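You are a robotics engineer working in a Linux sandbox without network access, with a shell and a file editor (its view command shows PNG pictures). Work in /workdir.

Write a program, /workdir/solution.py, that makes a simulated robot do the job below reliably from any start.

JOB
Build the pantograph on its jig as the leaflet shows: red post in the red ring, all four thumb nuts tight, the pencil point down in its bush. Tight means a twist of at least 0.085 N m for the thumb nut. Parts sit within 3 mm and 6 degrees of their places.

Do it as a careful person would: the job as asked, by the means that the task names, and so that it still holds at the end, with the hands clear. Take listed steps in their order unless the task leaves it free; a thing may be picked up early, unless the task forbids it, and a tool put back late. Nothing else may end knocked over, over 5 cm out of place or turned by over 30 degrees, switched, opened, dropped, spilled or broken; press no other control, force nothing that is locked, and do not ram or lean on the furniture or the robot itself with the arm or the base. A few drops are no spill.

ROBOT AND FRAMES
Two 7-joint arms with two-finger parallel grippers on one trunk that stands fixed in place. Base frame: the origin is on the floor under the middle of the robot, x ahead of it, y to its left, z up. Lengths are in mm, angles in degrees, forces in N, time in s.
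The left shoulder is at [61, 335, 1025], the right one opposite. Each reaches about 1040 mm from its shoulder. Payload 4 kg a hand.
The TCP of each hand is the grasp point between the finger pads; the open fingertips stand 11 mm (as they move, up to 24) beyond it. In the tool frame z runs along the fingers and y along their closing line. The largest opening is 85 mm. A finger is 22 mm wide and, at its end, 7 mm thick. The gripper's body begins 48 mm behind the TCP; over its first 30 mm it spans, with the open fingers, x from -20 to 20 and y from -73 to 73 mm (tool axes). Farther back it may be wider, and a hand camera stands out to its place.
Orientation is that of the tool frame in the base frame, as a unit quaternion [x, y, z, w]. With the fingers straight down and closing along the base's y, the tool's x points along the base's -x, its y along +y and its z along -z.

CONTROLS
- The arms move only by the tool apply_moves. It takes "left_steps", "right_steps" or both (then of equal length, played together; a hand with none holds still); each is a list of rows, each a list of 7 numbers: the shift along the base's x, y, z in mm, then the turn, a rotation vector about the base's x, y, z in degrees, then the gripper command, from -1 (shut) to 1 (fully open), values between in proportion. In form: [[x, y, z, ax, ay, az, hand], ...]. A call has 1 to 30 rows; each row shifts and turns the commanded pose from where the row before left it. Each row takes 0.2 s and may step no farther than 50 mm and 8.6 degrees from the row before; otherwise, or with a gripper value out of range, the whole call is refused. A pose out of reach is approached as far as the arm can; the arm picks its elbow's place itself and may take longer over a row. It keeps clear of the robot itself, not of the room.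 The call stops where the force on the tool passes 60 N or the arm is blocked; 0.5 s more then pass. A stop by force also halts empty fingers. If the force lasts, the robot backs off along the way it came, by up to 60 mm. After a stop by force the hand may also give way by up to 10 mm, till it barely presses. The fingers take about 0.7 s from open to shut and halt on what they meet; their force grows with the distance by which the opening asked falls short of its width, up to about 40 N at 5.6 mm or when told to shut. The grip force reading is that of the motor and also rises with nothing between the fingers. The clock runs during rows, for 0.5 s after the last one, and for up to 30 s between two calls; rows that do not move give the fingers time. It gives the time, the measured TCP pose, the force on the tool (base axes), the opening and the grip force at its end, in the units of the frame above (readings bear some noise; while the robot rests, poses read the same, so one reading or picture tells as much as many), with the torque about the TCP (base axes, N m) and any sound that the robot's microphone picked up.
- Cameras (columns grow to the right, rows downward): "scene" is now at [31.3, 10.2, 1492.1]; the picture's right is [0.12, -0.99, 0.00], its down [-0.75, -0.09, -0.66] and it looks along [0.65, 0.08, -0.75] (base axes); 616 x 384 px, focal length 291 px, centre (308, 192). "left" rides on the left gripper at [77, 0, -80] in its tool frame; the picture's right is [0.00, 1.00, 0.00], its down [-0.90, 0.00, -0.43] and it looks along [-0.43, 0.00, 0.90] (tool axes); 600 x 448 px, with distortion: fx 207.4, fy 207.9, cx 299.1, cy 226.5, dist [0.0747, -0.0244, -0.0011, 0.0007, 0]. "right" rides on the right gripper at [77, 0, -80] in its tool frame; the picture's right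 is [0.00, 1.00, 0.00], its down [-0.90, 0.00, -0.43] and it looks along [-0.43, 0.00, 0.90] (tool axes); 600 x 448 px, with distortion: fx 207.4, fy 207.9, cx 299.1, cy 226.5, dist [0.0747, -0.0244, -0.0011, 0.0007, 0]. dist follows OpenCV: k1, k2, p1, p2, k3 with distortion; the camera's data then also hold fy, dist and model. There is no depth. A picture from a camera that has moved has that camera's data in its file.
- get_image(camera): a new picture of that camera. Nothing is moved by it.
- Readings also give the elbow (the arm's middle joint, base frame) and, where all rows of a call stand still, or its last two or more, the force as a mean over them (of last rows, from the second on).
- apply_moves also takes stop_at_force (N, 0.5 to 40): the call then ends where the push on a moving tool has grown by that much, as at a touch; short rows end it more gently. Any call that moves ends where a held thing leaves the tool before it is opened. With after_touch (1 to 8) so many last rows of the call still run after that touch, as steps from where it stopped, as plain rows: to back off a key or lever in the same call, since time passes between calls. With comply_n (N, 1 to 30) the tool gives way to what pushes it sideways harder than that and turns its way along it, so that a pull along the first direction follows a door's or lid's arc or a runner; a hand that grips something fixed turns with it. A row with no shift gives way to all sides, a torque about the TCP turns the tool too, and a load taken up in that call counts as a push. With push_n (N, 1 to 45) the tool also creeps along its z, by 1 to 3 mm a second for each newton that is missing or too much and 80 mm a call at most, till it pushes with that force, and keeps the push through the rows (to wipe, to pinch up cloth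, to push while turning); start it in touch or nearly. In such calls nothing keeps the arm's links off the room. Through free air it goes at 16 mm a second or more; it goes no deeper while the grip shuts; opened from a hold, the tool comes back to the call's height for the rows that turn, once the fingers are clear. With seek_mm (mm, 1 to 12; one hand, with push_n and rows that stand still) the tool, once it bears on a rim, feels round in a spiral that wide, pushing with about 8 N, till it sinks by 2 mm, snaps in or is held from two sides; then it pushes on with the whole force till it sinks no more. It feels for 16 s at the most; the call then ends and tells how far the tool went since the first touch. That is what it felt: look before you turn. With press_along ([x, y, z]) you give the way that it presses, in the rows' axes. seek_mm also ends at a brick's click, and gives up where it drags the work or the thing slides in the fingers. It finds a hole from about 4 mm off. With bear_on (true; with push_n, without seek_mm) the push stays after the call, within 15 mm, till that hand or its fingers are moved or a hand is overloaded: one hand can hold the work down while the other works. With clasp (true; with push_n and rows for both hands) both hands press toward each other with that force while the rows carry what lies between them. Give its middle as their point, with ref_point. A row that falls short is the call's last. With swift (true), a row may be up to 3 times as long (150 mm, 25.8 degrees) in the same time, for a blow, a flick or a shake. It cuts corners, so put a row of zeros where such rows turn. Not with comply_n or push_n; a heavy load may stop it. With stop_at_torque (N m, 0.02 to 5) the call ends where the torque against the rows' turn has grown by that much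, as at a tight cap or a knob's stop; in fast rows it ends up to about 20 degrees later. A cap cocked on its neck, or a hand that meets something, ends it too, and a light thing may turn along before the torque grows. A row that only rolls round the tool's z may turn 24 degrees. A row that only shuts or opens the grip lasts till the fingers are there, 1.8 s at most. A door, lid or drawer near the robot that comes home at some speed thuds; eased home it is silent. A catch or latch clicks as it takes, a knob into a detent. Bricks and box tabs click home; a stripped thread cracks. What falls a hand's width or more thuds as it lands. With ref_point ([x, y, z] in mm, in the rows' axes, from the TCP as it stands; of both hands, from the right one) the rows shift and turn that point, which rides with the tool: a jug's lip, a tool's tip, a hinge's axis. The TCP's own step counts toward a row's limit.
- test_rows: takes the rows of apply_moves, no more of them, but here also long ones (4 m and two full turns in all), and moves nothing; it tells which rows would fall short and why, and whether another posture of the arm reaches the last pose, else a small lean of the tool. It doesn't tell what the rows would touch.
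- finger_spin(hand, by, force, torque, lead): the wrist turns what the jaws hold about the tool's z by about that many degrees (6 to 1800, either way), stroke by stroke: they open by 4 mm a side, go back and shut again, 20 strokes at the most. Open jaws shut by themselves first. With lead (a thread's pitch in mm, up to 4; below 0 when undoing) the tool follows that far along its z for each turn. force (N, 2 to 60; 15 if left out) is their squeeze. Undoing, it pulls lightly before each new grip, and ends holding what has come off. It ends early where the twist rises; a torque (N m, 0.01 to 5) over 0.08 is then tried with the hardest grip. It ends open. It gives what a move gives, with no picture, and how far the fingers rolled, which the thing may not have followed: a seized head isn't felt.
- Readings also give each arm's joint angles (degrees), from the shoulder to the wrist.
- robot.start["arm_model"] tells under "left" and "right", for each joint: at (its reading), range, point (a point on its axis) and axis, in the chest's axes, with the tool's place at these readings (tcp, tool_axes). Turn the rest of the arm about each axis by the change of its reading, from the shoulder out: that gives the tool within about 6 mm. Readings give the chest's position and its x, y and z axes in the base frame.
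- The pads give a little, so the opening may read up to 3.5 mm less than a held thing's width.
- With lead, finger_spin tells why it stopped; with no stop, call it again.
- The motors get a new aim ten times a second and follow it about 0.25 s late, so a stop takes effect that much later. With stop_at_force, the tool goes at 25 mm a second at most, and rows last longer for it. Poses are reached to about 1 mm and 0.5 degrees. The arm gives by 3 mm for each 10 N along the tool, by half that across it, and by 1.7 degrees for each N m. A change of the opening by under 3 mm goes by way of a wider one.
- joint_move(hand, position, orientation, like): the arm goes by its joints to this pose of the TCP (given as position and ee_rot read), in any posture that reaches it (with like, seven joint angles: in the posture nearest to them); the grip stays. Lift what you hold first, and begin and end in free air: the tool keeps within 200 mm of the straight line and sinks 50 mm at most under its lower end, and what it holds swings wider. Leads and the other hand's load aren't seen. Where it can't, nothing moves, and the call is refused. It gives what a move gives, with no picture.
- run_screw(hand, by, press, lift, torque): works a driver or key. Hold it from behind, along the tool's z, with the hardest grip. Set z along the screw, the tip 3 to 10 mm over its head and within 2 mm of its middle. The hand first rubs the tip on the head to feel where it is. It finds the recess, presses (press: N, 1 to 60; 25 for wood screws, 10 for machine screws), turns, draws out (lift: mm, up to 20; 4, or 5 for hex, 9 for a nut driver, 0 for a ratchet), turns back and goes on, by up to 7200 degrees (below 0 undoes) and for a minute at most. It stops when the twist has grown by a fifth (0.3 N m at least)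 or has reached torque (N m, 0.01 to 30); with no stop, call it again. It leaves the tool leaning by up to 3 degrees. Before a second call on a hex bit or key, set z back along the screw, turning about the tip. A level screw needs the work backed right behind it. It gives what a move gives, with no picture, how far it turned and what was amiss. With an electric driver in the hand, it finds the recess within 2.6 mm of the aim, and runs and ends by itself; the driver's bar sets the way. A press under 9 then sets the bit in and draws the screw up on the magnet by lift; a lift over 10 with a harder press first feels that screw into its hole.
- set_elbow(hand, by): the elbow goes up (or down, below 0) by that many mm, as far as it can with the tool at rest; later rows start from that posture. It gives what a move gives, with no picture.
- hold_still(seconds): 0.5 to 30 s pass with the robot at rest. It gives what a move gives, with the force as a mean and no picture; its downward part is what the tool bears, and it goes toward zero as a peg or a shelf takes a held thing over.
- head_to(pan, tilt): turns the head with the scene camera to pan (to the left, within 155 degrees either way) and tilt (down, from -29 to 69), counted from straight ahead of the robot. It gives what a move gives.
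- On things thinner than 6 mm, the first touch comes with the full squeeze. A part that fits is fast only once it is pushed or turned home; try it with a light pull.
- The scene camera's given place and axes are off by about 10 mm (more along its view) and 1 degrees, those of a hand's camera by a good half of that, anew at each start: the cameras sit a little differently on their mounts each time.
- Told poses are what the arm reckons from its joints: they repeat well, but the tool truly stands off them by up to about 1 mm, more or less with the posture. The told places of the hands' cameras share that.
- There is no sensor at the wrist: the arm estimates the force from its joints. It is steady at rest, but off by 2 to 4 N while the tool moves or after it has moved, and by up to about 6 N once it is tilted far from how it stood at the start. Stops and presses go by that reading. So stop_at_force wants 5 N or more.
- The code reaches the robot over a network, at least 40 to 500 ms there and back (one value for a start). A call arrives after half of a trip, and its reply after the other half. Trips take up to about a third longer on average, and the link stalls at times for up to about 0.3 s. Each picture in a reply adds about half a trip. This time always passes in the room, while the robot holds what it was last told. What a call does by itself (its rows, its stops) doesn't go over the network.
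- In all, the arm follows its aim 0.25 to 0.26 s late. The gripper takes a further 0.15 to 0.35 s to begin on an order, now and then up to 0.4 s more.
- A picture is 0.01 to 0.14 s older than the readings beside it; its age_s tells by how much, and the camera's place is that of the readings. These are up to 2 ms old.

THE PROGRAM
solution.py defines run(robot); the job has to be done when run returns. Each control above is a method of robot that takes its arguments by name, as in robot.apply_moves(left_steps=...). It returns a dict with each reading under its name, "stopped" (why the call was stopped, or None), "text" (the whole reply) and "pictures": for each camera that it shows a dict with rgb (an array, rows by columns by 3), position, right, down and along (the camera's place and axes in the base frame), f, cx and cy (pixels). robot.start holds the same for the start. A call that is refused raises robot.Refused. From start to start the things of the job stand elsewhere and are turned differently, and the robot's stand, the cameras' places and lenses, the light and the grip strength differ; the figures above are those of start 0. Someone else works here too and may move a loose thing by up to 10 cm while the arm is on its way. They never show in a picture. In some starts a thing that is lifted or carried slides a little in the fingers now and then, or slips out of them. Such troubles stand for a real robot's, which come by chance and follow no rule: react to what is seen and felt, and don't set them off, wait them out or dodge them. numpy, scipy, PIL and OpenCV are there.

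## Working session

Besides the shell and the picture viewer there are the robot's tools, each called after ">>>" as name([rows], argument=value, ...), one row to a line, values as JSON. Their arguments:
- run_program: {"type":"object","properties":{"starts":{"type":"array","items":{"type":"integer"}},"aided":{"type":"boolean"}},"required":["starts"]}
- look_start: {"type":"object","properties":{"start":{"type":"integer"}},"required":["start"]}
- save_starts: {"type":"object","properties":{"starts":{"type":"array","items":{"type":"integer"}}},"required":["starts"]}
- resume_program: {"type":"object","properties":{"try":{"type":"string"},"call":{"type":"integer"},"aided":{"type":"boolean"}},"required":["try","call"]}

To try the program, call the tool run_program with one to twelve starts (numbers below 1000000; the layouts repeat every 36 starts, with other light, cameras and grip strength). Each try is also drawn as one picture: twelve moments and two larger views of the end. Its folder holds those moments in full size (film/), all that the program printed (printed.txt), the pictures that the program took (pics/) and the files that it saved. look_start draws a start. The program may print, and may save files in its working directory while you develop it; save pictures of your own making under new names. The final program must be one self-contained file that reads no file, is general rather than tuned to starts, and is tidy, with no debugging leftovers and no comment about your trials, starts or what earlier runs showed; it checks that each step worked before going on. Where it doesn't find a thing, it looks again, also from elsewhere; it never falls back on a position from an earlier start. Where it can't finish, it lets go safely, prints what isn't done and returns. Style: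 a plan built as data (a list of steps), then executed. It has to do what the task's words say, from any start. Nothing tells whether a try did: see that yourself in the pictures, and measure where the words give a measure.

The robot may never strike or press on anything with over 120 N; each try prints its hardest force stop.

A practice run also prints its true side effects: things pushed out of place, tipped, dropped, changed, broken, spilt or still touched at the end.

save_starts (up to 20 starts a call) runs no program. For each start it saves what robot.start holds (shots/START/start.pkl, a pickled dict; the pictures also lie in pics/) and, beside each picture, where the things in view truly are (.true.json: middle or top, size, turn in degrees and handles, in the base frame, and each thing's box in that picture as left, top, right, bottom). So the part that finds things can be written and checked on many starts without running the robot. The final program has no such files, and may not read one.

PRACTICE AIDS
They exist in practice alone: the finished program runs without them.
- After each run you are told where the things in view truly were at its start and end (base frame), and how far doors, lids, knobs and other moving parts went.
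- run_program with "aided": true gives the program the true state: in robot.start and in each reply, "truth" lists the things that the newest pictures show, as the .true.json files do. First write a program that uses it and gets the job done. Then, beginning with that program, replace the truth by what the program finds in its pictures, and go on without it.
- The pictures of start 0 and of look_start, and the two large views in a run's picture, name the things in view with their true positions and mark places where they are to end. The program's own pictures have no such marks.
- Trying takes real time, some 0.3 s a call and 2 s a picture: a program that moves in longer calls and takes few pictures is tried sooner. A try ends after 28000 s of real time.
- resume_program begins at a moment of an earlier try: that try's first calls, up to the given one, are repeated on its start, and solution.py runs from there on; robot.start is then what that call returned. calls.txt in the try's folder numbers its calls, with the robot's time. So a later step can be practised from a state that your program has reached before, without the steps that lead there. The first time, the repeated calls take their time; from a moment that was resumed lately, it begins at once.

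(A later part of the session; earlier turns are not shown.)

```bash
cd /workdir; cat src/e_room.py src/f_find.py
```

```text
# ---------------------------------------------------------------- room for the hand

@lru_cache(maxsize=None)
def hand_points(gap):
    """Points on the fingers, and points on the rest of the hand."""
    solids = hand_shape(gap).solids
    fingers, body = Shape(*solids[:4]), Shape(*solids[4:])
    grid = np.mgrid[-60:105:13, -78:79:13, -150:0:13].reshape(3, -1).T
    distance = body.distance(grid)
    return fingers.cloud[fingers.cloud[:, 2] > -3], np.vstack([body.cloud, grid[(distance > -6) & (distance < 0)]])


class Terrain:
    """The heights of the room and of some things in it, as seen from above."""

    LOW, SIZE, UNIT = np.array([-200, -650]), np.array([650, 1350]), 0.1

    def __init__(self, things, ground=None):
        self.heights = np.full(self.SIZE, -7000, np.int16) if ground is None else ground.heights.copy()
        self.widened = {0: self.heights}
        for thing in things:
            cells = self.cells(thing.cloud)
            (x0, y0), (x1, y1) = cells.min(0), cells.max(0) + 1
            for x in range(x0, x1, 32):
                strip = self.heights[x:min(x + 32, x1), y0:y1]
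                places = np.indices(strip.shape).reshape(2, -1).T + [x, y0] + self.LOW
                strip[:] = np.maximum(strip, (thing.heights(places) / self.UNIT).round().reshape(strip.shape))

    def cells(self, points):
        return (points[..., :2] - self.LOW + 0.5).astype(np.int32).clip(0, self.SIZE - 1)

    def headroom(self, points, *margins):
        """How far the lowest of the points is above the terrain, with all in it widened by each margin."""
        cells = self.cells(points) @ np.array([self.SIZE[1], 1], np.int32)
        for margin in set(margins) - set(self.widened):
            disc = np.hypot(*np.indices((2 * margin + 1,) * 2) - margin) < margin + 0.5
            self.widened[margin] = cv2.dilate(self.heights, disc.astype(np.uint8))
        return [(points[..., 2] - self.widened[margin].take(cells) * self.UNIT).min(-1) for margin in margins]

    def crowding(self, poses, gap):
        """A cost for each pose of the hand: zero with room all round, infinite where it would touch."""
        fingers, body = hand_points(gap)
        cost = np.full(len(poses), np.inf)
        for chunk in np.array_split(np.arange(len(poses)), len(poses) // 500 + 1):
            tight, snug, easy = self.headroom(carry(poses[chunk], fingers), 1, 3, 5)
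            cost_so_far = (snug < 0.6) + 0.4 * (easy < 0.6) + ramp(tight, 2, 0.6) / 2
            chunk, cost_so_far = chunk[tight > 0.6], cost_so_far[tight > 0.6]
            tight, snug, easy = self.headroom(carry(poses[chunk], body), 4, 8, 15)
            cost[chunk] = np.where(tight > 2, cost_so_far + 3 * (snug < 3) + (easy < 8), np.inf)
        return cost

    def shortfall(self, poses, points, margin):
        """How much higher each pose would have to be for points that ride with the hand to pass with a margin."""
        return 8 - self.headroom(carry(poses, points), margin)[0]


@lru_cache(maxsize=None)
def bare_room():
    return Terrain([DESK, JIG, LEAFLET, *JIG_FITTINGS, *WALLS])


# ---------------------------------------------------------------- finding the parts

Search = namedtuple("Search", "shape colour stances most tries least")
FLAT, FREE = (6, 6, 3, 0.02, 0.02, 10), (4, 4, 4, 8, 8, 8)
GROUNDED, SEATED = (3, 3, 0.1, 0.02, 0.02, 4), (1.5, 1.5, 6, 3, 3, 3)
TWINS = {RED_POST: BLACK_POST, BUSH_BAR: LONG_BAR}
FLOORS = (TABLE, 0, 18)
CHANCE = 0.2  # the score of an outline that is laid on nothing in particular


def stances(tilts, period, step, supports, roll=0):
    """Ways in which a thing may rest: its orientation and the height of what bears it."""
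    return [(turn(Z * yaw) @ turn(-X * tilt) @ turn(Z * roll), support)
            for tilt in tilts for yaw in range(0, period, step) for support in supports]


SEARCHES = [
    Search(BOARD, "brown", stances([0], 180, 4, [TABLE]), 1, 3, 0.4),
    Search(LONG_BAR, "wood", stances([0], 180, 3, (TABLE, -4, 12)), 2, 4, 0.55),
    Search(SHORT_BAR, "wood", stances([0], 180, 5, (TABLE, -4, 12)), 2, 4, 0.55),
    Search(REST, "brown", stances([0], 180, 4, [TABLE]), 1, 3, 0.25),
    Search(NUT, "yellow", stances([0], 1, 1, FLOORS) + stances([90], 360, 30, FLOORS), 4, 6, 0.5),
    Search(PENCIL, "yellow", stances([0], 1, 1, (TABLE + 5, 0)) + stances([90], 360, 6, FLOORS), 1, 4, 0.5),
    Search(BLACK_POST, "post", stances([0], 90, 30, FLOORS) + stances([90], 360, 20, FLOORS)
           + stances([52], 360, 20, [TABLE]) + stances([80], 360, 20, [TABLE], roll=45), 4, 60, 0.3),
]
LEANING = [stance for roll in (0, 30, 60) for stance in stances((35, 45, 57, 68, 80), 360, 15, [TABLE], roll)]


def mean_colours(views, points):
    """What the views together show at points, and their summed weight."""
    total, weights = 0, 1e-6
    for view in views:
        colours, weight = view.colours_at(points)
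        total, weights = total + colours * weight[..., None], weights + weight
    return total / weights[..., None], weights


class Votes:
    """The colours that several views show at the points of a grid, layer by layer."""

    PITCH, RISE = 2.5, 4

    def __init__(self, views, low, high):
        self.views, self.low, self.layers = views, np.array(low, float), {}
        self.grid = np.stack(np.meshgrid(*(np.arange(a, b, self.PITCH) for a, b in zip(low, high)), indexing="ij"), -1)

    def layer(self, z):
        number = round(z / self.RISE)
        if number not in self.layers:
            points = np.dstack([self.grid, np.full(self.grid.shape[:2], number * self.RISE)])
            self.layers[number] = mean_colours(self.views, points)[0].astype(np.float32)
        return self.layers[number]

    def mean_over(self, cells, offsets, channel):
        """The mean of a colour over a pattern of points, for the pattern set at each cell."""
        steps = np.round(offsets[:, :2] / self.PITCH).astype(int)
        total = 0
        for (dx, dy), z in zip(steps, offsets[:, 2]):
            rows, columns = (cells[:, 0] + dx).clip(0, len(self.grid) - 1), cells[:, 1] + dy
            total = total + self.layer(z)[rows, columns.clip(0, self.grid.shape[1] - 1), channel]
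        return total / len(offsets)

    def guesses(self, search):
        """Poses at which the thing's colour fills its shape and ends at its outline, the likeliest first."""
        channel, shape, found = COLOURS.index(search.colour), search.shape, []
        inside, around = shape.probes
        anchor = inside[np.argmin(np.linalg.norm(inside - inside.mean(0), axis=1))]
        for rotation, support in search.stances:
            heights = shape.corners @ rotation[2]
            pose = frame(Z * (support - heights.min()) - rotation @ anchor * [1, 1, 0], rotation)
            cells = np.argwhere(self.layer(carry(pose, anchor)[2])[..., channel] > 0.3)
            filled = self.mean_over(cells, carry(pose, inside), channel)
            cells, filled = cells[filled > 0.3], filled[filled > 0.3]
            if len(cells):
                beside = np.isinf(shape.entry(shape.middle + 1e4 * rotation[2], around))
                beside &= (around @ rotation[2] > heights.min()) & (around @ rotation[2] < heights.max() + 3)
                scores = filled - self.mean_over(cells, carry(pose, around[beside][:60]), channel)
                while scores.max() > 0.2:
                    best = np.argmax(scores)
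                    found.append((scores[best], shifted(pose, [*self.grid[tuple(cells[best])], 0])))
                    scores[np.linalg.norm(cells - cells[best], axis=1) < max(5, shape.radius / 8)] = 0
        return [Thing(shape, pose) for _, pose in sorted(found, key=lambda guess: -guess[0])]


def nearest_views(views, point, count):
    usable = [view for view in views if view.shows(view.project(point[None]))[0]]
    return sorted(usable, key=lambda view: np.linalg.norm(view.pose[:3, 3] - point))[:count]


def overlap(thing, other):
    """Whether two things would share much of their room."""
    if np.linalg.norm(thing.middle - other.middle) > thing.shape.radius + other.shape.radius:
        return False
    if thing.shape is other.shape and np.linalg.norm(thing.heart - other.heart) < 12.5:
        return True
    if other.distance(carry(thing.pose, thing.shape.top)[None])[0] < -3.5:
        return True
    return any((b.distance(carry(a.pose, a.shape.probes[0])) < 0).mean() > 0.15
               for a, b in ((thing, other), (other, thing)))


def on_table(point):
    return DESK.distance(level([point[:2]], TABLE - 15))[0] < 5 and LEAFLET.distance(point[None])[0] > 0


def near(thing, things):
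    """The other things that may screen a thing."""
    return [other for other in things
            if other is not thing and other.distance(thing.middle[None])[0] < thing.shape.radius + 40]


def best_of(fits):
    return max(fits, key=lambda found: found.score)


def tilt_of(pose):
    """How far a pose is from upright or flat."""
    return abs(wrap(angle_between(pose[:3, 2], Z), 90))


def lies_square(pose):
    return tilt_of(pose) < 0.5


def settle(shape, poses, views, screens):
    """Fit a thing from some poses, and keep the fit that the most edges speak for.

    A tilt has to agree clearly better with the pictures, the more so where there is nothing to lean on.
    """
    def evidence(found):
        thing = Thing(shape, found.pose)
        propped = any(other.distance(thing.cloud).min() < 3 for other in screens)
        doubt = 0 if lies_square(found.pose) else 0.05 if propped else 0.2
        return (found.score - CHANCE - doubt - any(overlap(thing, other) for other in screens)) * found.count

    fits = []
    for pose in poses:
        fits.append(fit(shape, pose, views, FLAT, (5, 4, 3, 2, 1.5), screens))
        for _ in range((fits[-1].score > CHANCE) * (1 if lies_square(pose) else 2)):
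            free = fit(shape, fits[-1].pose, views, FREE, (4, 3, 2, 2, 1.5), screens)
            fits += [free] * bool(np.radians(tilt_of(free.pose)) * shape.radius > 2)
    return Thing(shape, *max(fits, key=evidence)[:2])


def find(search, votes, known):
    """The things of one kind that the views show, other than the known ones; the likeliest first."""
    shape, groups, things = search.shape, [], []
    for guess in votes.guesses(search):
        group = next((group for group in groups if np.linalg.norm(group[0].heart - guess.heart) < 13), None)
        if (group is None or len(group) < search.tries) and on_table(guess.heart) \
                and not any(overlap(guess, other) for other in known):
            groups.append([guess]) if group is None else group.append(guess)
    for group in groups:
        if len(things) > 1 + 3 * search.most or any(sure.score > 0.7 and overlap(group[0], sure) for sure in things):
            continue
        views, screens = nearest_views(votes.views, group[0].heart, 5), near(group[0], known)
        rough = sorted((fit(shape, guess.pose, views[:3], FLAT, (5, 3), screens) for guess in group),
                       key=lambda found: (CHANCE - found.score) * found.count)
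        if isinstance(shape, Bar) and rough[0].score > 0.4:
            rough = [best_of(fit(shape, rough[0].pose @ frame(X * slide), views, FLAT, (4, 2), screens)
                             for slide in range(-36, 37, 6))]
        things.append(settle(shape, [found.pose for found in rough[:4]], views, screens))
    accepted = []
    for thing in sorted(things, key=lambda thing: -thing.score):
        if thing.score > search.least and not any(overlap(thing, other) for other in known + accepted):
            accepted.append(thing)
    return [identify(thing, votes.views) for thing in accepted]


def identify(thing, views):
    """Tell the red post from the black ones, and the bar with the bush from the plain one."""
    def share(colour, points):
        return mean_colours(views, carry(thing.pose, points))[0][:, COLOURS.index(colour)].mean()

    if thing.shape is BLACK_POST and share("red", level(circle(6) * 3, 14)) > 0.3:
        thing.shape = RED_POST
    if thing.shape is LONG_BAR:
        ends = [share("yellow", level(circle(8) * 5.5 + [100 * end, 0], 15)) for end in (1, -1)]
        if max(ends) > 0.3:
            thing.shape, thing.pose = BUSH_BAR, thing.pose @ frame(rotation=turn(Z * 180 * np.argmax(ends)))
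    return thing
```

```bash
cd /workdir; cat src/g_plan.py src/h_calib.py
```

```text
# ---------------------------------------------------------------- planning how to grip and carry

# A pinch is a place for the pads, which close along y as turned by `rotation`: its middle and width, the x and z
# ranges of the face that the pads meet, a cost, and whether the grip is sure enough to set the part in.
Pinch = namedtuple("Pinch", "spot width face cost sure rotation", defaults=(0, True, np.eye(3)))
Kind = namedtuple("Kind", "name pinches symmetries rests askew", defaults=([],))
Grips = namedtuple("Grips", "holds widths costs sure")
Move = namedtuple("Move", "cost thing arm hold width end final")

STEEPEST_LEAN = 58
PLAYS = {12: 0, 6: 1}  # by how much the fingers open beyond a part's width, and the cost of that
REGRIP_COST, RESCUE_COST, FUTILE = 3, 9, 100
SPARE_SPOTS = [(12, -50), (12, 50), (85, 0), (150, -85), (150, 85), (85, -100), (85, 110), (60, 165)]


def spins(count):
    return frame(rotation=turn(Z * np.arange(count)[:, None] * 360 / count))


def bar_kind(name, spots, symmetrical=True):
    pinches = [Pinch((x, 0, 3), 20, ((-8, 8), (-3, 3)), abs(x - spots[0]) / 25, True, turn(Z * yaw))
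               for x in spots for yaw in ([0] if symmetrical else [0, 180])]
    flips = spun(spins(2), [0, 0, BAR_THICKNESS / 2], X * 180)
    return Kind(name, pinches, np.vstack([spins(2), flips]) if symmetrical else spins(1), [(0, 360, 15)])


def corner_pinch(skew, tilt):
    """A pinch of a post's body that is not square to its faces."""
    rotation = turn(X * skew) @ turn(Z * tilt)
    return Pinch((0, 0, 14), round(abs(rotation[:, 1]) @ [14, 14, 18]), ((-7, 7), (0, 0)),
                 abs(skew) / 40 + abs(tilt) / 8, False, rotation)


POST_PINCHES = [Pinch((0, 0, 14), 14, ((-7, 7), (-9, 9))),
                Pinch((0, 0, 30), 7, ((0, 0), (-6, 5)), 0.5, False),
                Pinch((0, 0, 30), 7, ((0, 0), (-6, 5)), 1, False, turn(Z * 45))]
POST_ASKEW = [*(corner_pinch(skew, tilt) for skew in range(-48, 49, 12) for tilt in (0, -12, 12)),
              *(Pinch((0, 0, 22.75), 45, ((0, 0), (0, 0)), 1, False, turn(X * skew)) for skew in (75, 90, 105))]
KINDS = {
    RED_POST: Kind("red post", POST_PINCHES, spins(4), [(90, 360, 30)], POST_ASKEW),
    BLACK_POST: Kind("black post", POST_PINCHES, spins(4), [(90, 360, 30), (0, 90, 30)], POST_ASKEW),
    SHORT_BAR: bar_kind("short bar", (0, -20, 20)),
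    LONG_BAR: bar_kind("plain long bar", (0, -20, 20, -45, 45)),
    BUSH_BAR: bar_kind("long bar with the bush", (35, 20, 50, 0, 70), symmetrical=False),
    NUT: Kind("thumb nut", [Pinch((0, 0, 6), 21, ((0, 0), (-4, 4.5)))], spins(24), [(0, 1, 1), (90, 360, 30)]),
    PENCIL: Kind("pencil", [Pinch((0, 0, 70), 7.8, ((0, 0), (-8, 8)))], spins(24), [(90, 360, 30)]),
}


@lru_cache(maxsize=None)
def grips(shape, askew=False):
    """Poses of the hand in a part's frame at which the pads bite well and nothing else of the hand meets the part."""
    found = []
    for pinch in KINDS[shape].pinches + KINDS[shape].askew * askew:
        face = np.array([(x, 0, z) for x in np.linspace(*pinch.face[0], 9) for z in np.linspace(*pinch.face[1], 13)])
        fingers, body = hand_points(round(pinch.width + 3))[0], Shape(*hand_shape(round(pinch.width)).solids[4:])
        for rotation in turn(Y * np.arange(0, 360, 7.5)[:, None]):
            across, _, along = (face @ rotation).T
            front = np.average(across, weights=np.exp((along.min() - along) / 3))
            for aside, depth in product((0, -5, 5), (2.5, 3.5, 5, 6.5, 8, 10, 13)):
                bite = np.minimum(along.min() + depth - along, 11 - abs(across - front - aside)).max()
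                hold = frame(pinch.spot, pinch.rotation @ rotation) \
                    @ frame([front + aside, 0, along.min() + depth - tip_reach(pinch.width)])
                if bite > 2.4 and shape.distance(carry(hold, fingers)).min() > 1 \
                        and body.distance(carry(inverse(hold), shape.cloud)).min() > 1:
                    found.append((hold, pinch.width, pinch.cost + (max(8 - bite, 0) / 3.5) ** 2, pinch.sure))
    return Grips(*map(np.array, zip(*found)))


def ease(arm, poses):
    """A cost for the arm's posture at each pose and a little above it; infinite beyond its reach."""
    strain = np.maximum(arm.strain(poses), arm.strain(shifted(poses, Z * 45)))
    lean, roll = angle_between(poses[..., :3, 2], -Z), arm.posture(poses)[2]
    cost = 1.5 * strain ** 2 + (lean / 45) ** 2 + abs(roll) / 400
    return np.where((strain < 1) & (lean < STEEPEST_LEAN), cost, np.inf)


def opening(terrain, tools, width):
    """For each pose of the hand round a part: the cost of its best opening, and that opening."""
    costs = np.array([cost + terrain.crowding(tools, round(width + play)) for play, cost in PLAYS.items()])
    return costs.min(0), np.round(width + np.array(list(PLAYS)))[costs.argmin(0)]


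def station_costs(arms, terrain, shape, table, poses, wanted=True, extra=0):
    """For each arm and wanted grip: the least cost of holding a part at one of some poses or their twins, and that
    pose."""
    twins = KINDS[shape].symmetries
    costs = np.full((len(arms), len(poses), len(twins), len(table.holds)), np.inf)
    poses = poses[:, None] @ twins
    which, twin, grip = np.nonzero((poses[..., 2, :3] @ table.holds[:, :3, 2].T < -0.5) & wanted)
    tools = poses[which, twin] @ table.holds[grip]
    cost = np.array([ease(arm, tools) for arm in arms])
    for width in set(table.widths):
        chosen = np.isfinite(cost.min(0)) & (table.widths[grip] == width)
        cost[:, chosen] += opening(terrain, tools[chosen], width)[0]
    costs[:, which, twin, grip] = cost
    costs = (costs + np.reshape(extra, (-1, 1, 1))).reshape(len(arms), -1, len(table.holds))
    return costs.min(1), poses.reshape(-1, 4, 4)[costs.argmin(1)]


def spare_poses(shape, terrain):
    """Poses at which a part can be put down for a while, lying firmly and clear of other things."""
    poses = []
    for spot in SPARE_SPOTS:
        floor = -terrain.headroom(level([spot], 0), 0)[0]
        for tilt, period, step in KINDS[shape].rests:
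            for rotation, _ in stances([tilt], period, step, [0]):
                lift = floor - (shape.corners @ rotation[2]).min()
                pose = frame([*(spot - (rotation @ shape.heart)[:2]), lift], rotation)
                if min(abs(floor), abs(floor - TABLE)) < 0.5 < 1 + terrain.headroom(carry(pose, shape.cloud), 8)[0]:
                    poses.append(pose)
    return np.reshape(poses, (-1, 4, 4))


def plan_move(arms, thing, terrain, goals, extra, regrips):
    """The cheapest first move on a thing's way to one of its goals, which cost `extra`.

    It may be put down on the way so many times, to be gripped anew or by the other hand.
    """
    table = grips(thing.shape)
    costs_at = partial(station_costs, arms, terrain, thing.shape, table)
    (onward, ends), (picks, starts) = costs_at(goals, table.sure, extra), costs_at(thing.pose[None])
    via, wanted = np.full(onward.shape, -1), (regrips > 1) | np.isfinite(np.minimum(picks, onward).min(0))
    spares = spare_poses(thing.shape, terrain) if regrips and np.isfinite(picks.min()) else []
    stops = [costs_at(pose[None], wanted)[0] for pose in spares]
    for _ in range(regrips):
        remaining = [REGRIP_COST + (table.costs + stop + onward).min() for stop in stops]
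        for number, (stop, rest) in enumerate(zip(stops, remaining)):
            via[stop + rest < onward], onward = number, np.minimum(onward, stop + rest)
    totals = table.costs + picks + onward
    best = np.unravel_index(np.argmin(totals), totals.shape)
    if via[best] >= 0:
        _, ends = costs_at(spares[via[best]][None], wanted)
    twin = inverse(thing.pose) @ starts[best]
    return Move(totals[best], thing, arms[best[0]], twin @ table.holds[best[1]], table.widths[best[1]],
                ends[best] @ inverse(twin), via[best] < 0)


def plan_rescue(arms, thing, terrain):
    """A move that takes a thing out of a tight spot with any grip, however askew, and lays it in the open."""
    table = grips(thing.shape, True)
    picks, starts = station_costs(arms, terrain, thing.shape, table, thing.pose[None])
    totals = RESCUE_COST + table.costs + picks
    best = np.unravel_index(np.argmin(totals), totals.shape)
    hold = inverse(thing.pose) @ starts[best] @ table.holds[best[1]]
    return to_spare(Move(totals[best], thing, arms[best[0]], hold, table.widths[best[1]], thing.pose, False), terrain)


def to_spare(move, terrain):
    """The same grip, ending at the handiest spare pose; if there is none, where the thing came from."""
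    shape = move.thing.shape
    ends = np.vstack([move.thing.pose[None], *(spare_poses(shape, terrain)[:, None] @ KINDS[shape].symmetries)])
    costs = ease(move.arm, ends @ move.hold) + opening(terrain, ends @ move.hold, move.width)[0]
    costs[0] = FUTILE
    return move._replace(cost=move.cost + costs.min(), end=ends[np.argmin(costs)], final=False)


def best_move(arms, terrains, part):
    """The best next move for any of the things that can become a part; each comes with the terrain round it."""
    lifts = np.array((0, 2.5, 5) if part.shape.tone == "post" else (0,))
    goals, moves = shifted(part.pose, Z * lifts[:, None]), []
    for regrips in range(3):
        moves += [plan_move(arms, thing, terrain, goals, lifts / 4, regrips) for thing, terrain in terrains.items()]
        if min(move.cost for move in moves) < (regrips + 1) * (REGRIP_COST + 2):
            break
    if min(move.cost for move in moves) > RESCUE_COST:
        moves += [plan_rescue(arms, thing, terrain) for thing, terrain in terrains.items()]
    return min(moves, key=lambda move: move.cost)


Stroke = namedtuple("Stroke", "cost arm arc angle")
NUT_WIDTH, NUT_OPEN, NUT_LIGHT = 21, 28, 19


def plan_stroke(arms, terrain, nut):
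    """The quickest way to turn a nut clockwise: an arm, the poses of its arc and the angle that they span."""
    strokes, axis = [], nut.pose[:3, 3]
    for arm in arms:
        for lean in (0, *range(8, 33, 4), *range(-8, -33, -4)):
            rotation = DOWN @ turn(Y * lean)
            pad_spot = [np.clip(-0.3 * lean, -7, 7), 0, tip_reach(NUT_WIDTH)]
            pose = frame(axis + Z * (3 + abs(lean) / 20) - rotation @ pad_spot, rotation)
            ring = spun(pose, axis, -Z * np.arange(0, 360, 4)[:, None])
            costs = ease(arm, ring) + terrain.crowding(ring, NUT_OPEN)
            step = 8 if lean else 23
            for rows in range(4, 13):
                arcs = costs[(np.arange(90)[:, None] + np.arange(rows * step // 4 + 2)) % 90].max(1)
                arc = spun(ring[np.argmin(arcs)], axis, -Z * step * np.arange(rows + 1)[:, None])
                strokes.append(Stroke(arcs.min() + 25 * (rows + 5) / (rows * step), arm, arc, rows * step))
    return min(strokes, key=lambda stroke: stroke.cost)


# ---------------------------------------------------------------- finding the jig

CAMERA_PLACE, SIGHT_LINE = np.array([77, 0, -80]), turn(-Y * 15) @ Z
JIG_HEIGHT = 753.0
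JIG_LOOKOUTS = [(640, 50), (560, 200), (560, -120), (720, 50)]
CALIBRATION_VIEWS = [(15, 180, 280), (15, 100, 200), (30, 60, 230), (40, 180, 200), (15, 260, 200), (8, 300, 240)]


def viewpoints(arm, target, distance, lean=15, roll=180, slant=0):
    """Poses from which the camera sees a point clear of the fingers, those nearest to the wish first.

    `slant` is how far to the side of the picture's middle the point is to be.
    """
    changes = np.array(list(product((0, -30, 30), range(-40, 41, 5), (0, -35, 35, -70, 70), (0, 25, 50))))
    toward, lean, roll, distance = (changes + [heading(target - arm.shoulder), lean, roll, distance]).T[..., None]
    rotations, sight = pointing(toward, lean, roll), CAMERA_PLACE + distance * (turn(X * slant) @ SIGHT_LINE)
    poses = frame(target - np.einsum("nij,nj->ni", rotations, sight), rotations)
    strain = arm.strain(poses)
    order = np.argsort(strain + abs(changes) @ [1 / 50, 1 / 80, 1 / 80, 1 / 100])
    return poses[order[strain[order] < 0.9]]


def parked(arm):
    return inverse(arm.origin) @ frame([400, 400 * arm.side, 1000], pointing(0, 0, 180 + 60 * arm.side))


def find_jig(arm):
    """Look down from one place after another till a red patch proves to be the jig's ring."""
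    for x, y in JIG_LOOKOUTS:
        lookout = viewpoints(arm, np.array([x, y, JIG_HEIGHT]), 340)[0]
        arm.glide(arm.rows(arm.sweep([lookout, lookout])))
        best = jig_in(arm.look(), x, y)
        if best and best.score > 0.55:
            return best.pose
    raise Trouble("the jig is not to be seen")


def jig_in(view, x, y):
    colours, valid, places = view.from_above((x - 250, y - 350), (x + 200, y + 350), JIG_HEIGHT, 1.5)
    redness = np.log((colours[..., 0] + 15) / (colours[..., 1] + 15))
    redness = ndimage.gaussian_filter(redness, 0.7) - ndimage.median_filter(redness, 21)
    fits = [fit(JIG_MARKS, frame(middle, turn(Z * yaw)), [view], (10, 10, 10, 1, 1, 6), (10, 7, 5, 3, 2, 2))
            for middle, _, _ in blobs(ndimage.binary_fill_holes(valid & (redness > 0.12)), places, (250, 1500))
            for yaw in range(-16, 17, 8)]
    best = max(fits, key=lambda found: found.score * (found.count > 80), default=None)
    return best and best._replace(pose=upright(best.pose))


def upright(pose):
    return frame(pose[:3, 3], turn(Z * heading(pose[:3, 0])))


def balance(arm, views):
    """Take the jig's top for white."""
    flats = [view.from_above(*np.transpose(JIG_TOP), 0, 4) for view in views]
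    colours = np.concatenate([colours[valid] for colours, valid, _ in flats])
    colours = colours[(colours.min(1) > 40) & (colours.max(1) < 240)]
    if len(colours) > 100:
        arm.white = arm.white * np.median(colours / colours.mean(1, keepdims=True), axis=0)


def adjust(arm, views, height_slack, reaches):
    """Correct the jig's frame and the camera's place on its mount, so that all views agree on the jig."""
    found = fit(JIG_MARKS, np.eye(4), views, (10, 10, height_slack, 1e-3, 1e-3, 3), reaches,
                camera_slack=(6, 6, 12, 1, 1, 1))
    arm.move_origin(upright(found.pose))
    arm.camera_error = arm.camera_error @ found.camera_error
    return found.score
```

```bash
cd /workdir; cat src/i_bench.py dev/harness.py dev/x.py dev/off.py dev/v2.py dev/sub.py
```

```text
# ---------------------------------------------------------------- moving and looking at the bench

STATIONS = {"left": [(100, 40), (-20, 100), (90, 200), (90, 330)],
            "right": [(90, -60), (-20, -40), (10, -190), (30, -330), (160, -290), (150, -190)]}
HOVER, HIGHEST_LIFT = 45, 200
SEARCH_AREA = (-100, -520), (330, 580)
UNSEEN = [Thing(Shape(box((-67, 260), y, (TABLE, top), 1e3))) for y, top in (((-520, 580), 46), ((-520, -130), 75))]


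def raised(pose, height):
    return shifted(pose, Z * max(height - pose[2, 3], 0))


def arch(heights):
    """The lowest line over some heights that never bends upward."""
    corners = [0]
    while corners[-1] < len(heights) - 1:
        rises = heights[corners[-1] + 1:] - heights[corners[-1]]
        corners.append(corners[-1] + 1 + np.argmax(rises / np.arange(1, len(rises) + 1)))
    return np.interp(np.arange(len(heights)), corners, heights[corners])


class Bench:
    """The arms, the things that lie loose (None while they have to be looked for) and the parts built in."""

    def __init__(self, robot):
        self.link = Link(robot)
        self.arms = [Arm(self.link, name) for name in ("left", "right")]
        self.busy, self.loose, self.built, self.views, self.surveys = None, None, [], [], 0

    def things(self, without=None):
        return [thing for thing in (self.loose or []) + self.built if thing is not without]

    def terrain(self, without=None):
        return Terrain(self.things(without), unseen_room() if self.loose is None else bare_room())

    def use(self, arm):
        """Only one arm at a time works over the table."""
        if self.busy not in (arm, None):
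            self.travel(self.busy, parked(self.busy), WIDEST)
        self.busy = arm

    def route(self, arm, goal, points, terrain):
        """Poses that arch over whatever stands in the way, no higher than needed; by way of the jig if need be."""
        start = arm.aim
        hub, limit = [20, 30 * arm.side, max(start[2, 3], goal[2, 3])], max(1.2, arm.strain(start) + 0.05)
        for margin, turns in product((8, 2), ([], [start[:3, :3], goal[:3, :3]], [pointing(0, 0, 180)])):
            path = np.array(arm.sweep([*(frame(hub, each) for each in turns), goal], 30))
            lifts = np.maximum(terrain.shortfall(path, points, margin), 0)
            lifts[0] = lifts[0] if lifts[0] < HIGHEST_LIFT else HOVER  # what leans on a wall may slide up it
            path[:, 2, 3] = arch(path[:, 2, 3] + ndimage.maximum_filter1d(lifts, 3))
            if lifts.max() < HIGHEST_LIFT and arm.strain(path).max() < limit:
                return list(path)
        raise NoWay(f"the {arm.name} hand has no clear way")

    def travel(self, arm, goal, gap=None, move=None):
        """Up, across and down to a pose; `move` tells what the hand carries."""
        self.use(arm)
        arm.raise_elbow()
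        gap = arm.gap if gap is None else gap
        points = np.vstack(hand_points(round(move.width if move else gap)))
        if move:
            points = np.vstack([points, carry(inverse(move.hold), move.thing.shape.cloud)])
        stops = self.route(arm, goal, points, self.terrain(move and move.thing))
        up = through([arm.aim, stops[0], stops[0]], 15) if stops[0][2, 3] > arm.aim[2, 3] + 1 else []
        down = through([stops[-1], stops[-1], goal], 15) if stops[-1][2, 3] > goal[2, 3] + 1 else []
        arm.glide(arm.rows(up) + arm.rows(through(stops) + down + [goal] * 2, gap))
        arm.true_up()

    def look_at(self, arm, target, distance, lean=15, roll=180, slant=0):
        poses = viewpoints(arm, np.asarray(target, float), distance, lean, roll, slant)
        for pose in poses[self.terrain().shortfall(poses, np.vstack(hand_points(round(WIDEST))), 15) < -8][:20]:
            with suppress(NoWay):
                self.travel(arm, pose, WIDEST)
                return arm.look()
        raise NoWay(f"the {arm.name} camera finds no place to look from")

    def locate_jig(self, again=False):
        """Find the jig with the left camera, and then with both cameras more exactly."""
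        left, right = self.arms
        if not again:
            self.busy = left
            right.glide(right.rows(right.sweep([parked(right)])))
        self.use(left)
        left.move_origin(inverse(left.origin))
        left.move_origin(find_jig(left))
        self.calibrate(left)
        right.move_origin(inverse(right.origin) @ left.origin)
        self.calibrate(right)

    def calibrate(self, arm):
        """Find the camera's error and the jig's frame from several views, and the jig's height by a touch."""
        views = [self.look_at(arm, JIG_MARKS.middle, distance, lean, roll)
                 for lean, roll, distance in CALIBRATION_VIEWS]
        adjust(arm, views, 8, (16, 12, 9, 6, 4, 3, 2, 2))
        self.travel(arm, frame([15, 45 * arm.side, tip_reach(0) + 8], pointing(0, 0, 180)), 0)
        touched, height = arm.feel(-Z * 18, step=1.5), arm.pose[2, 3] - tip_reach(0)
        arm.move(shifted(arm.aim, Z * 20), step=10)
        if not touched or height > 6:
            raise Trouble("the jig's top was not felt where it was seen")
        arm.move_origin(frame(Z * height))
        if adjust(arm, views, 0.05, (4, 3, 2, 1.5, 1.5)) < 0.55:
            raise Trouble(f"the {arm.name} camera's pictures of the jig do not agree")
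        balance(arm, views)
        self.views += views

    def know_table(self):
        if self.loose is None:
            self.survey()

    def survey(self):
        """Look over the whole table, each time from other places, and find all that is not built in."""
        aside = turn(Z * 140 * self.surveys) @ X * 25 * (self.surveys > 0)
        views, self.views, self.loose, self.surveys = self.views, [], None, self.surveys + 1
        for arm in sorted(self.arms, key=lambda arm: arm is not self.busy):
            views += [self.look_at(arm, level([spot], TABLE)[0] + aside, 250, 15, 180 + aside[1])
                      for spot in STATIONS[arm.name]]
        votes, self.loose = Votes(views, *SEARCH_AREA), []
        for search in SEARCHES:
            wanted = search.most - sum(TWINS.get(part.shape, part.shape) is search.shape for part in self.built)
            found = find(search, votes, self.obstacles()) if wanted else []
            self.loose += self.sift(found, wanted, search, views) if search.colour == "post" else found[:wanted]
        for thing in self.loose:
            self.ground(thing, views)

    def sift(self, candidates, wanted, search, views):
        """Keep the likeliest posts; a doubtful or tilted one counts only as close pictures show it anew."""
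        kept = []
        for number, thing in enumerate(candidates[:wanted + 3]):
            if len(kept) < wanted:
                known, plain = self.obstacles() + kept, angle_between(thing.pose[:3, 2], Z) < 1
                sure = lies_square(thing.pose) and thing.score > (0.45 if plain else 0.55)
                if sure and not any(overlap(thing, other) for other in kept):
                    kept.append(thing)
                else:
                    kept += self.look_closer(thing, search, views, known, kept + candidates[number:])
        return kept

    def look_closer(self, thing, search, views, known, unlisted):
        """What close pictures show where a thing seemed to be; on its way the hand also avoids some unlisted things."""
        arm, close = self.arms[int(thing.middle[1] < 60)], []
        listed, self.loose = self.loose, self.loose + unlisted
        for lean, roll in ((20, 110), (35, 180), (20, 250)):
            with suppress(NoWay):
                close.append(self.look_at(arm, thing.middle, 160, lean, roll))
        self.loose = listed
        close += nearest_views(views, thing.middle, 4 - len(close))
        votes, poses = Votes(close, thing.middle[:2] - 45, thing.middle[:2] + 45), [thing.pose]
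        for ways in (search.stances, LEANING):
            poses += [other.pose for other in find(search._replace(most=1, stances=ways), votes, known)
                      if np.linalg.norm(other.middle - thing.middle) < 25]
        best = identify(settle(search.shape, poses, close, near(thing, known)), close)
        return [best] if best.score > 0.38 and not any(overlap(best, other) for other in known) else []

    def ground(self, thing, views):
        """A thing rests on what is under it, which tells its height better than pictures do."""
        cloud = thing.cloud
        drop = self.terrain(thing).headroom(cloud[cloud[:, 2] < cloud[:, 2].min() + 1], 0)[0]
        if lies_square(thing.pose) and abs(drop) < 9:
            thing.pose = fit(thing.shape, shifted(thing.pose, -Z * drop), nearest_views(views, thing.middle, 5),
                             GROUNDED, (3, 2, 1.5), self.screens(thing)).pose

    def obstacles(self):
        return [JIG, *JIG_FITTINGS, *self.things()]

    def screens(self, thing):
        return near(thing, self.obstacles())


@lru_cache(maxsize=None)
def unseen_room():
    return Terrain(UNSEEN, bare_room())



# ======== dev harness
import pickle, time, traceback, sys
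np.set_printoptions(precision=2,suppress=True,linewidth=200)
T0=time.time()
_LOG=open('log.txt','w')
def log(*a):
    _LOG.write(' '.join(map(str,a))+'\n'); _LOG.flush()
class Spy:
    def __init__(s,r):
        s._r=r; s.start=r.start; s.Refused=r.Refused; s.n=0; s.extra=None; s.rec=[]; s.notes=[]; s.truth=r.start.get('truth'); s.last=r.start
    def __getattr__(s,k):
        f=getattr(s._r,k)
        def g(**kw):
            s.n+=1
            try: L=f(**kw)
            except s.Refused as e:
                log(f'  #{s.n} {k} REFUSED',e); raise
            if L.get('truth'): s.truth=L['truth']
            s.rec.append((k,kw,{a:({c:{x:y for x,y in p.items() if x!='rgb'} for c,p in b.items()} if a=='pictures' else b) for a,b in L.items()}))
            if 'left_position' in L:
                s.last=L
                h=kw.get('hand') or ('left' if 'left_steps' in kw else 'right' if 'right_steps' in kw else getattr(s,'h','left')); s.h=h
                R=Rotation.from_quat(L[h+'_ee_rot']).as_matrix(); sw,tw=swing_twist(R)
                extra=[l[:150].replace('the commanded pose','').replace('the force on the tool changed by as much as was asked','FORCE').replace('now lies on the row\'s line, as far along as the tool got','') for l in L['text'].split('\n') if not l.startswith(('time_s','left_','right_','chest','head','left j','right j'))]
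                log(f'  #{s.n} {k[:5]} {h[0]} t{L["time_s"]} T{time.time()-T0:.0f}',L[h+'_position'],'sw %.1f %.1f tw %.1f'%(sw[0],sw[1],tw),'F',L[h+'_contact_force'],'Tz %.2f'%np.dot(L[h+'_torque'],R[:,2]),'w',L[h+'_gripper_width'],L[h+'_gripper_force'],'j7',L[h+'_joint angles'][6],*extra)
            elif k=='get_image':
                c=kw['camera']; p=L['pictures'][c]
                cv2.imwrite(f'p{s.n:04d}_{c}.png',p['rgb'][...,::-1]); log(f'  #{s.n} pic {c}')
            else: log(f'  #{s.n} {k}',L['text'][:200])
            return L
        return g
    def dump(s): pickle.dump(dict(start=s.start,rec=s.rec,extra=s.extra,notes=s.notes),open('rec.pkl','wb'))
def show_truth(spy,cam,word,near=None):
    for t in spy.get_image(camera=cam)['truth']:
        if word in t['name'] and (near is None or np.hypot(*(np.array(t['centre'][:2])-near[:2]))<25): log('   T',t['name'],t['centre'],t['yaw'],t['tilt'],t['foot_top_z'])
NAMES={v:k for k,v in list(globals().items()) if isinstance(v,Shape)}
def vec(p): return np.r_[p[:3,3],turn_of(p[:3,:3])]
def note(kind,**k): SPY.notes.append((SPY.n,kind,k))
def th_desc(t): return f'{NAMES.get(t.shape)} {t.score:.2f} {t.middle.round(1)} tilt {angle_between(t.pose[:3,2],Z):.0f}'
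def wrap_method(cls,name,before=None,after=None):
    f=getattr(cls,name)
    def g(self,*a,**k):
        if before: before(self,*a,**k)
        r=f(self,*a,**k)
        if after: after(r,self,*a,**k)
        return r
    setattr(cls,name,g)
def mv(kind):
    def f(self,m):
        log(kind.upper(),th_desc(m.thing),m.arm.name,f'cost {m.cost:.1f} w{m.width} final {m.final} tool',(m.thing.pose@m.hold)[:3,3],'->',(m.end@m.hold)[:3,3],'lean %.0f>%.0f'%tuple(angle_between((p@m.hold)[:3,2],-Z) for p in (m.thing.pose,m.end)))
        note(kind,shape=NAMES[m.thing.shape],pose=m.thing.pose,hold=m.hold,end=m.end,arm=m.arm.name,final=m.final,width=m.width,things=[(NAMES[t.shape],t.pose) for t in self.things(m.thing)])
    return f
wrap_method(Builder,'pick',mv('pick')); wrap_method(Builder,'put',mv('put'))
def _cal(r,self,arm):
    log('CAL',arm.name,arm.origin[:3,3],heading(arm.origin[:3,0]),vec(arm.camera_error),arm.white)
    SPY.extra={a.name:(a.origin,a.camera_error,a.white) for a in self.arms}
wrap_method(Builder,'calibrate',None,_cal)
def _sv(r,self):
    for t in self.loose: log('  SEEN',th_desc(t))
    note('survey',things=[(NAMES[t.shape],t.pose,t.score) for t in self.loose],built=[(NAMES[t.shape],t.pose) for t in self.built])
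wrap_method(Builder,'survey',lambda s:(log('SURVEY'),note('survey0')),_sv)
wrap_method(Builder,'look_closer',lambda s,t,*a:log('CLOSER',th_desc(t)))
wrap_method(Builder,'offset',None,lambda r,s,p,a:(log('OFFSET',NAMES[p.shape],round(r,2),'fit',round(LASTBEST[0].score,2),vec(inverse(p.pose)@LASTBEST[0].pose)),note('offset',shape=NAMES[p.shape],pose=p.pose,r=r,built=[(NAMES[t.shape],t.pose) for t in s.built])))
def nut_yaw(arm,nut):
    c=carry(arm.origin,nut.middle); T=[t for t in SPY.get_image(camera=arm.name).get('truth',[]) if 'nut' in t['name'] and np.linalg.norm(t['centre']-c)<9]
    return (T[0]['yaw'],T[0]['centre'][2]) if T else None
def _tw(r,b,arm,nut):
    audit=globals().get('AUDIT')
    log('TWIST',round(r,2),nut_yaw(arm,nut) if audit else '')
    if audit and r>TIGHT and angle_between(arm.aim[:3,2],-Z)<1 and abs(nut.pose[0,3])<1:
        for lim in audit:
            L=b.link.call('finger_spin',hand=arm.name,by=40,lead=1,torque=lim); log('AUDIT',lim,nut_yaw(arm,nut))
        arm.aim=arm.pose
wrap_method(Builder,'tighten',lambda b,a,n:globals().get('AUDIT') and log('BEFORE',nut_yaw(a,n)),_tw)
_held=Builder.check_held
def check_held(m):
    if sys._getframe(1).f_code.co_name=='put': m.arm.look()
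    _held(m)
Builder.check_held=staticmethod(check_held)
wrap_method(Builder,'screw',lambda s,n:log('SCREW',n.pose[:3,3]))
wrap_method(Arm,'feel',None,lambda r,s,*a,**k:log('   felt',r,s.aim[:3,3]))
wrap_method(Arm,'seek',None,lambda r,s,*a,**k:log('   SEEK',s.aim[:3,3]))
LASTBEST=[None]; _best_of=best_of
def best_of(f): LASTBEST[0]=_best_of(f); return LASTBEST[0]
_fit=fit
def fit(model,pose,views,*a,**k):
    r=_fit(model,pose,views,*a,**k)
    if len(views)==1 and model in NAMES and sys._getframe(1).f_code.co_name in('confirm','put','check_grip'): log('   FIT',sys._getframe(1).f_code.co_name,round(r.score,2),r.count,carry(r.pose,model.middle)-carry(pose,model.middle),turn_of(r.pose[:3,:3]@pose[:3,:3].T))
    return r
STATES=[]
_carry_out=carry_out
def carry_out(b,step):
    r=_carry_out(b,step); SPY.dump(); return r
ALL=[t for st in PLAN for t in st]
def spied(task):
    def skill(b,*part,again=False):
        k=[t.words for t in ALL].index(task.words); log('TASK',k,task.words,'AGAIN'*again)
        note('state',step=k,again=again,arms={a.name:dict(origin=a.origin,camera_error=a.camera_error,white=a.white,aim=a.aim,gap=a.gap,shoulder=a.shoulder) for a in b.arms},busy=b.busy and b.busy.name,
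             loose=b.loose and [(NAMES[t.shape],t.pose,t.score) for t in b.loose],built=[(NAMES[t.shape],t.pose) for t in b.built],surveys=b.surveys)
        if k in PROBE and not again: log('EMPTY'); b.offset(*part,b.busy)
        task.skill(b,*part,again=again)
    return Task(task.words,skill,*task.arguments)
PLAN=[[spied(t) for t in st if ALL.index(t) not in globals().get('SKIP',())] for st in PLAN]
PROBE=globals().get('PROBE',())
_print=print
def print(*a): _print(f'[{SPY.n}]',a[0][-70:]); log('PRINT',*a)
_run=run
def run(robot):
    global SPY
    SPY=Spy(robot)
    try: _run(SPY)
    except Exception:
        log(traceback.format_exc()); _print('CRASH',traceback.format_exc()[-600:])
    finally: SPY.dump()
AUDIT=(0.1,0.2)
"""offline helpers: exec the src files"""
import glob, pickle, sys, os, time
exec(''.join(open(f).read() for f in sorted(glob.glob('/workdir/src/*.py'))))
np.set_printoptions(precision=2,suppress=True,linewidth=180)
CAMERA = frame([77, 0, -80], turn(-Y * 25.5) @ turn(Z * 90))
def load(f): return pickle.load(open(f,'rb'))
def save(n,im): cv2.imwrite(n,np.clip(im,0,255).astype('uint8')[...,::-1])
def grid(ims,n):
    ims=list(ims)
    while len(ims)%n: ims.append(ims[0]*0)
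    return np.vstack([np.hstack(ims[i:i+n]) for i in range(0,len(ims),n)])
class FakeRobot:
    class Refused(Exception): pass
    def __init__(s,start): s.start=start
def arms_of(start):
    link=Link(FakeRobot(start)); return {h:Arm(link,h) for h in ('left','right')}
def vec(p): return np.r_[p[:3,3],turn_of(p[:3,:3])]
def overlay(view,items,centre=None,half=60,zoom=4):
    im=view.picture['rgb']
    c=np.array([300,224]) if centre is None else view.project(np.array(centre,float)).round().astype(int)
    hx,hy=(300,224) if centre is None else (half,half)
    M=np.array([[zoom,0,-zoom*(c[0]-hx)],[0,zoom,-zoom*(c[1]-hy)]],float)
    im=cv2.warpAffine(im,M,(2*hx*zoom,2*hy*zoom),flags=cv2.INTER_CUBIC)
    for model,pose in items:
        for tone,pts,_,_ in model.contours(carry(inverse(pose),view.pose[:3,3])):
            if not len(pts): continue
            px=view.project(carry(pose,pts)); ok=view.shows(px)
            for p,o in zip(px@M[:,:2].T+M[:,2],ok): cv2.circle(im,tuple(p.round().astype(int)),1 if zoom>2 else 0,(0,255,255) if o else (255,0,255),-1)
    return im
def load_run(d):
    """arms, list of (call number, View, truth)"""
    r=load(f'{d}/rec.pkl'); A=arms_of(r['start']); out=[]
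    for h,(o,c,*w) in (r.get('extra') or {}).items():
        A[h].move_origin(o); A[h].camera_error=c
        if w: A[h].white=w[0]
    for n,(k,kw,L) in enumerate(r['rec'],1):
        if 'left_position' in L: A['left'].link.reading=L
        elif k=='get_image':
            h=kw['camera']; p=dict(L['pictures'][h]); p['rgb']=cv2.imread(f'{d}/p{n:04d}_{h}.png')[...,::-1].copy()
            v=View(A[h],p); v.n=n; v.truth=L.get('truth'); v.reading_tool=v.tool=A[h].pose; out.append(v)
    return A,out
def true_pose(t,origin):
    n=t['name']; c=np.array(t['centre'],float); y=t['yaw']; tilt=t['tilt']
    if 'post' in n: S=RED_POST if 'red' in n else BLACK_POST; R=turn(Z*y)@turn(-X*tilt)
    elif 'bar rest' in n: S=REST; R=turn(Z*(y+90))
    elif 'bar' in n: S=BUSH_BAR if 'bush' in n else LONG_BAR if 'long' in n else SHORT_BAR; R=turn(Z*y)
    elif 'nut' in n: S=NUT; R=turn(Z*y)@turn(-X*tilt)
    elif 'pencil' in n: S=PENCIL; R=turn(Z*y)@turn(-X*tilt*(tilt>10))
    elif 'board' in n: S=BOARD; R=turn(Z*(y+90)); c[2]=745
    else: return None,None
    return S,inverse(origin)@frame(c-R@S.middle,R)
def survey_run(s):
    A,V=load_run(f'runs/014_start{s}'); V=V[1:]
    for h in A: balance(A[h],[v for v in V if v.arm is A[h]][:6])
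    T={(t['name'],tuple(t['centre'])):t for v in V for t in v.truth}
    return A,V,list(T.values())
STARTS=(3,6,9,15,19,20,24,28)
NAMES={v:k for k,v in list(globals().items()) if isinstance(v,Shape)}
def compare(th,T,origin):
    best=None
    for t in T:
        S,P=true_pose(t,origin)
        if S is None: continue
        d=th.middle-carry(P,S.middle)
        if best is None or np.linalg.norm(d)<np.linalg.norm(best[0]): best=(d,S,P,t)
    d,S,P,t=best
    ax=angle_between(th.pose[:3,2],P[:3,2]); per=90 if S in(BLACK_POST,RED_POST) else 360 if S is BUSH_BAR else 180
    yaw=wrap(heading((P[:3,:3].T@th.pose[:3,:3])[:,0]),per) if S not in(NUT,PENCIL) else 0
    return d,ax,yaw,S,t
exec(open('dev/off.py').read())
ims=[]
for d,k in (('runs/017_start53',-3),('runs/017_start52',-2),('runs/017_start44',-2)):
    A,V=load_run(d); r=load(d+'/rec.pkl')
    n,_,o=[x for x in r['notes'] if x[1]=='offset'][k]
    vs=[v for v in V if v.n<=n][-2:]
    S=globals()[o['shape']]
    part=Thing(S,o['pose']); built=[Thing(globals()[a],b) for a,b in o['built']]
    found = best_of(fit(S, shifted(part.pose, Z * lift), vs, SEATED, (5, 4, 3, 2, 1.5), near(part, [JIG, *JIG_FITTINGS,*built])) for lift in (0, 6, 12))
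    print(found.score,found.count,vec(found.pose),[v.pose[:3,3] for v in vs])
    for v in vs: ims+= [overlay(v,[],part.middle,60,3),overlay(v,[(S,part.pose)],part.middle,60,3)]
save('m.png',grid(ims,4))
def sub(f,a,b,n=1):
    f='/workdir/'+(f if '/' in f else 'src/'+f)
    s=open(f).read(); assert s.count(a)>=1,(f,a); assert n!=1 or s.count(a)==1,(f,a,s.count(a)); open(f,'w').write(s.replace(a,b))
def span(f,a,b,new):
    f='/workdir/'+(f if '/' in f else 'src/'+f)
    s=open(f).read(); i=s.index(a); j=s.index(b,i) if b else len(s); open(f,'w').write(s[:i]+new+s[j:])
```

```bash
cd /workdir; ls runs; grep -H OFFSET runs/020_*/log.txt | grep -E "PENCIL|inf| [3-9]\.[0-9]+ fit|[0-9][0-9]\.[0-9]+ fit" | sed 's/runs.020_//; s/.log.txt//'
```

```text
002_start1
004_start0
005_start0
006_start0
007_start0
008_start0
009_start0
010_start0
011_start0
012_start0
013_start0
014_start15
014_start19
014_start20
014_start24
014_start28
014_start3
014_start6
014_start9
015_start0
015_start19
015_start3
015_start9
016_start0
016_start12
016_start17
016_start23
016_start4
016_start9
017_start39
017_start40
017_start42
017_start44
017_start45
017_start48
017_start51
017_start52
017_start53
017_start59
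018_start40
019_start39
019_start40
019_start42
019_start45
019_start48
019_start51
020_start60
020_start61
020_start62
020_start63
020_start64
020_start65
020_start66
020_start67
020_start68
020_start69
020_start70
020_start71
start60:OFFSET PENCIL 1.32 fit 0.67 [ 1.67 -0.5  -0.03 -0.28 -1.72  0.7 ]
start61:OFFSET PENCIL 5.49 fit 0.57 [ 1.62  1.25  4.82 -1.74 -2.25 -0.22]
start61:OFFSET PENCIL 10.08 fit 0.57 [ 1.04  3.45  9.38 -0.11 -2.23  0.14]
start61:OFFSET PENCIL 3.03 fit 0.72 [ 0.29  0.24  2.64 -1.83  0.21  0.35]
start61:OFFSET PENCIL 10.35 fit 0.57 [ 1.02  3.51  9.71  0.13 -2.04  0.1 ]
start61:OFFSET PENCIL 1.08 fit 0.74 [ 0.6   0.72  0.42 -0.25 -0.88  0.39]
start62:OFFSET PENCIL 3.62 fit 0.51 [ 0.94  1.64  3.04  0.04 -2.03 -0.17]
start62:OFFSET PENCIL 5.01 fit 0.62 [ 0.92  1.32  4.48 -0.82 -2.48 -0.75]
start62:OFFSET PENCIL 1.79 fit 0.71 [ 1.46  1.72  0.32  1.23 -1.84 -1.12]
start63:OFFSET NUT inf fit 0.25 [-1.27  1.38 -2.92 -1.06 -1.41 -0.03]
start63:OFFSET NUT inf fit 0.23 [-1.53  1.45 -0.1  -1.4  -0.77 -0.08]
start63:OFFSET NUT inf fit 0.26 [-2.75 -2.47  0.61 -0.22  0.9  -0.06]
start63:OFFSET NUT inf fit 0.27 [-2.72 -1.91  4.56  0.68 -0.13 -0.02]
start63:OFFSET NUT inf fit 0.11 [-1.43  0.88  2.5  -0.01  0.19 -0.02]
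start63:OFFSET NUT inf fit 0.15 [ 1.25  1.2  -8.3  -1.25 -0.98 -0.04]
start63:OFFSET PENCIL 1.05 fit 0.61 [-1.11  0.15  0.18 -0.62  1.22 -0.41]
start64:OFFSET PENCIL 1.41 fit 0.69 [-0.28  1.69  0.21  1.8  -0.33 -0.82]
start65:OFFSET PENCIL 1.52 fit 0.63 [ 1.08  1.84  0.27  1.44 -0.91 -0.29]
start66:OFFSET RED_POST 3.77 fit 0.64 [ 0.1   0.17  2.45  4.04 -5.46  0.11]
start66:OFFSET RED_POST 3.63 fit 0.69 [ 0.24  0.77  2.12  5.16 -5.89  1.33]
start66:OFFSET RED_POST 3.18 fit 0.71 [ 0.38  0.4   1.44  4.98 -5.61  1.36]
start66:OFFSET RED_POST inf fit 0.45 [ 0.22 -0.69  6.39 -1.01  0.69  1.03]
start66:OFFSET RED_POST inf fit 0.44 [ 0.15 -0.4   6.41 -1.    0.84  0.7 ]
start66:OFFSET RED_POST inf fit 0.46 [ 0.2   0.8   4.27  2.18 -0.62  1.05]
start66:OFFSET RED_POST 4.28 fit 0.49 [ 0.02  1.06  4.23  2.36 -0.71  1.17]
start66:OFFSET RED_POST 3.48 fit 0.71 [ 0.27  0.19  1.72  5.11 -5.56  0.88]
start67:OFFSET RED_POST 3.03 fit 0.67 [-0.02  0.15  2.83  2.55 -0.32 -0.06]
start67:OFFSET PENCIL 1.07 fit 0.64 [-0.12  0.28  0.15 -0.89 -1.26 -1.36]
start68:OFFSET PENCIL 1.55 fit 0.66 [ 1.49  1.37 -0.04  1.15 -1.71 -0.92]
start69:OFFSET BLACK_POST inf fit 0.47 [-0.03  0.9  -1.04  0.31 -0.04 -0.33]
start69:OFFSET PENCIL 3.84 fit 0.64 [ 0.48  0.61  3.62 -0.83 -1.24 -0.56]
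start69:OFFSET PENCIL 4.33 fit 0.68 [ 0.02  1.01  4.   -0.64 -1.32 -0.94]
start69:OFFSET PENCIL 4.88 fit 0.57 [ 0.96 -0.31  4.45 -1.99  1.08  0.07]
start69:OFFSET PENCIL 1.06 fit 0.71 [ 0.37  1.21  0.29  1.45 -0.08 -1.24]
start70:OFFSET PENCIL 7.9 fit 0.5 [ 0.38  1.59  7.37 -0.99 -3.02 -0.31]
start70:OFFSET PENCIL 7.15 fit 0.64 [-0.38  1.05  6.68 -1.03 -2.43  0.45]
start70:OFFSET PENCIL 5.19 fit 0.71 [ 1.28  1.78  4.55 -0.7  -0.04  0.29]
start70:OFFSET PENCIL 8.21 fit 0.63 [-0.34  1.    7.73 -1.37 -2.67  0.55]
start70:OFFSET PENCIL 5.2 fit 0.72 [ 1.25  1.45  4.72 -0.55  0.04  0.14]
start70:OFFSET PENCIL 8.7 fit 0.6 [-0.5   0.94  8.16 -1.63 -2.83  0.55]
start70:OFFSET PENCIL 5.0 fit 0.72 [ 0.98  1.42  4.58 -0.5   0.16  0.12]
start70:OFFSET PENCIL 7.43 fit 0.63 [-0.47  1.2   6.91 -1.07 -2.46  0.49]
start71:OFFSET RED_POST inf fit 0.25 [-1.44 -0.33 -2.25  0.42  0.13 -0.53]
start71:OFFSET PENCIL 11.48 fit 0.57 [-0.82  1.16 11.26 -0.73 -1.36 -0.55]
start71:OFFSET PENCIL 1.76 fit 0.63 [-1.94  0.86  0.11  1.06  0.68  0.49]
```

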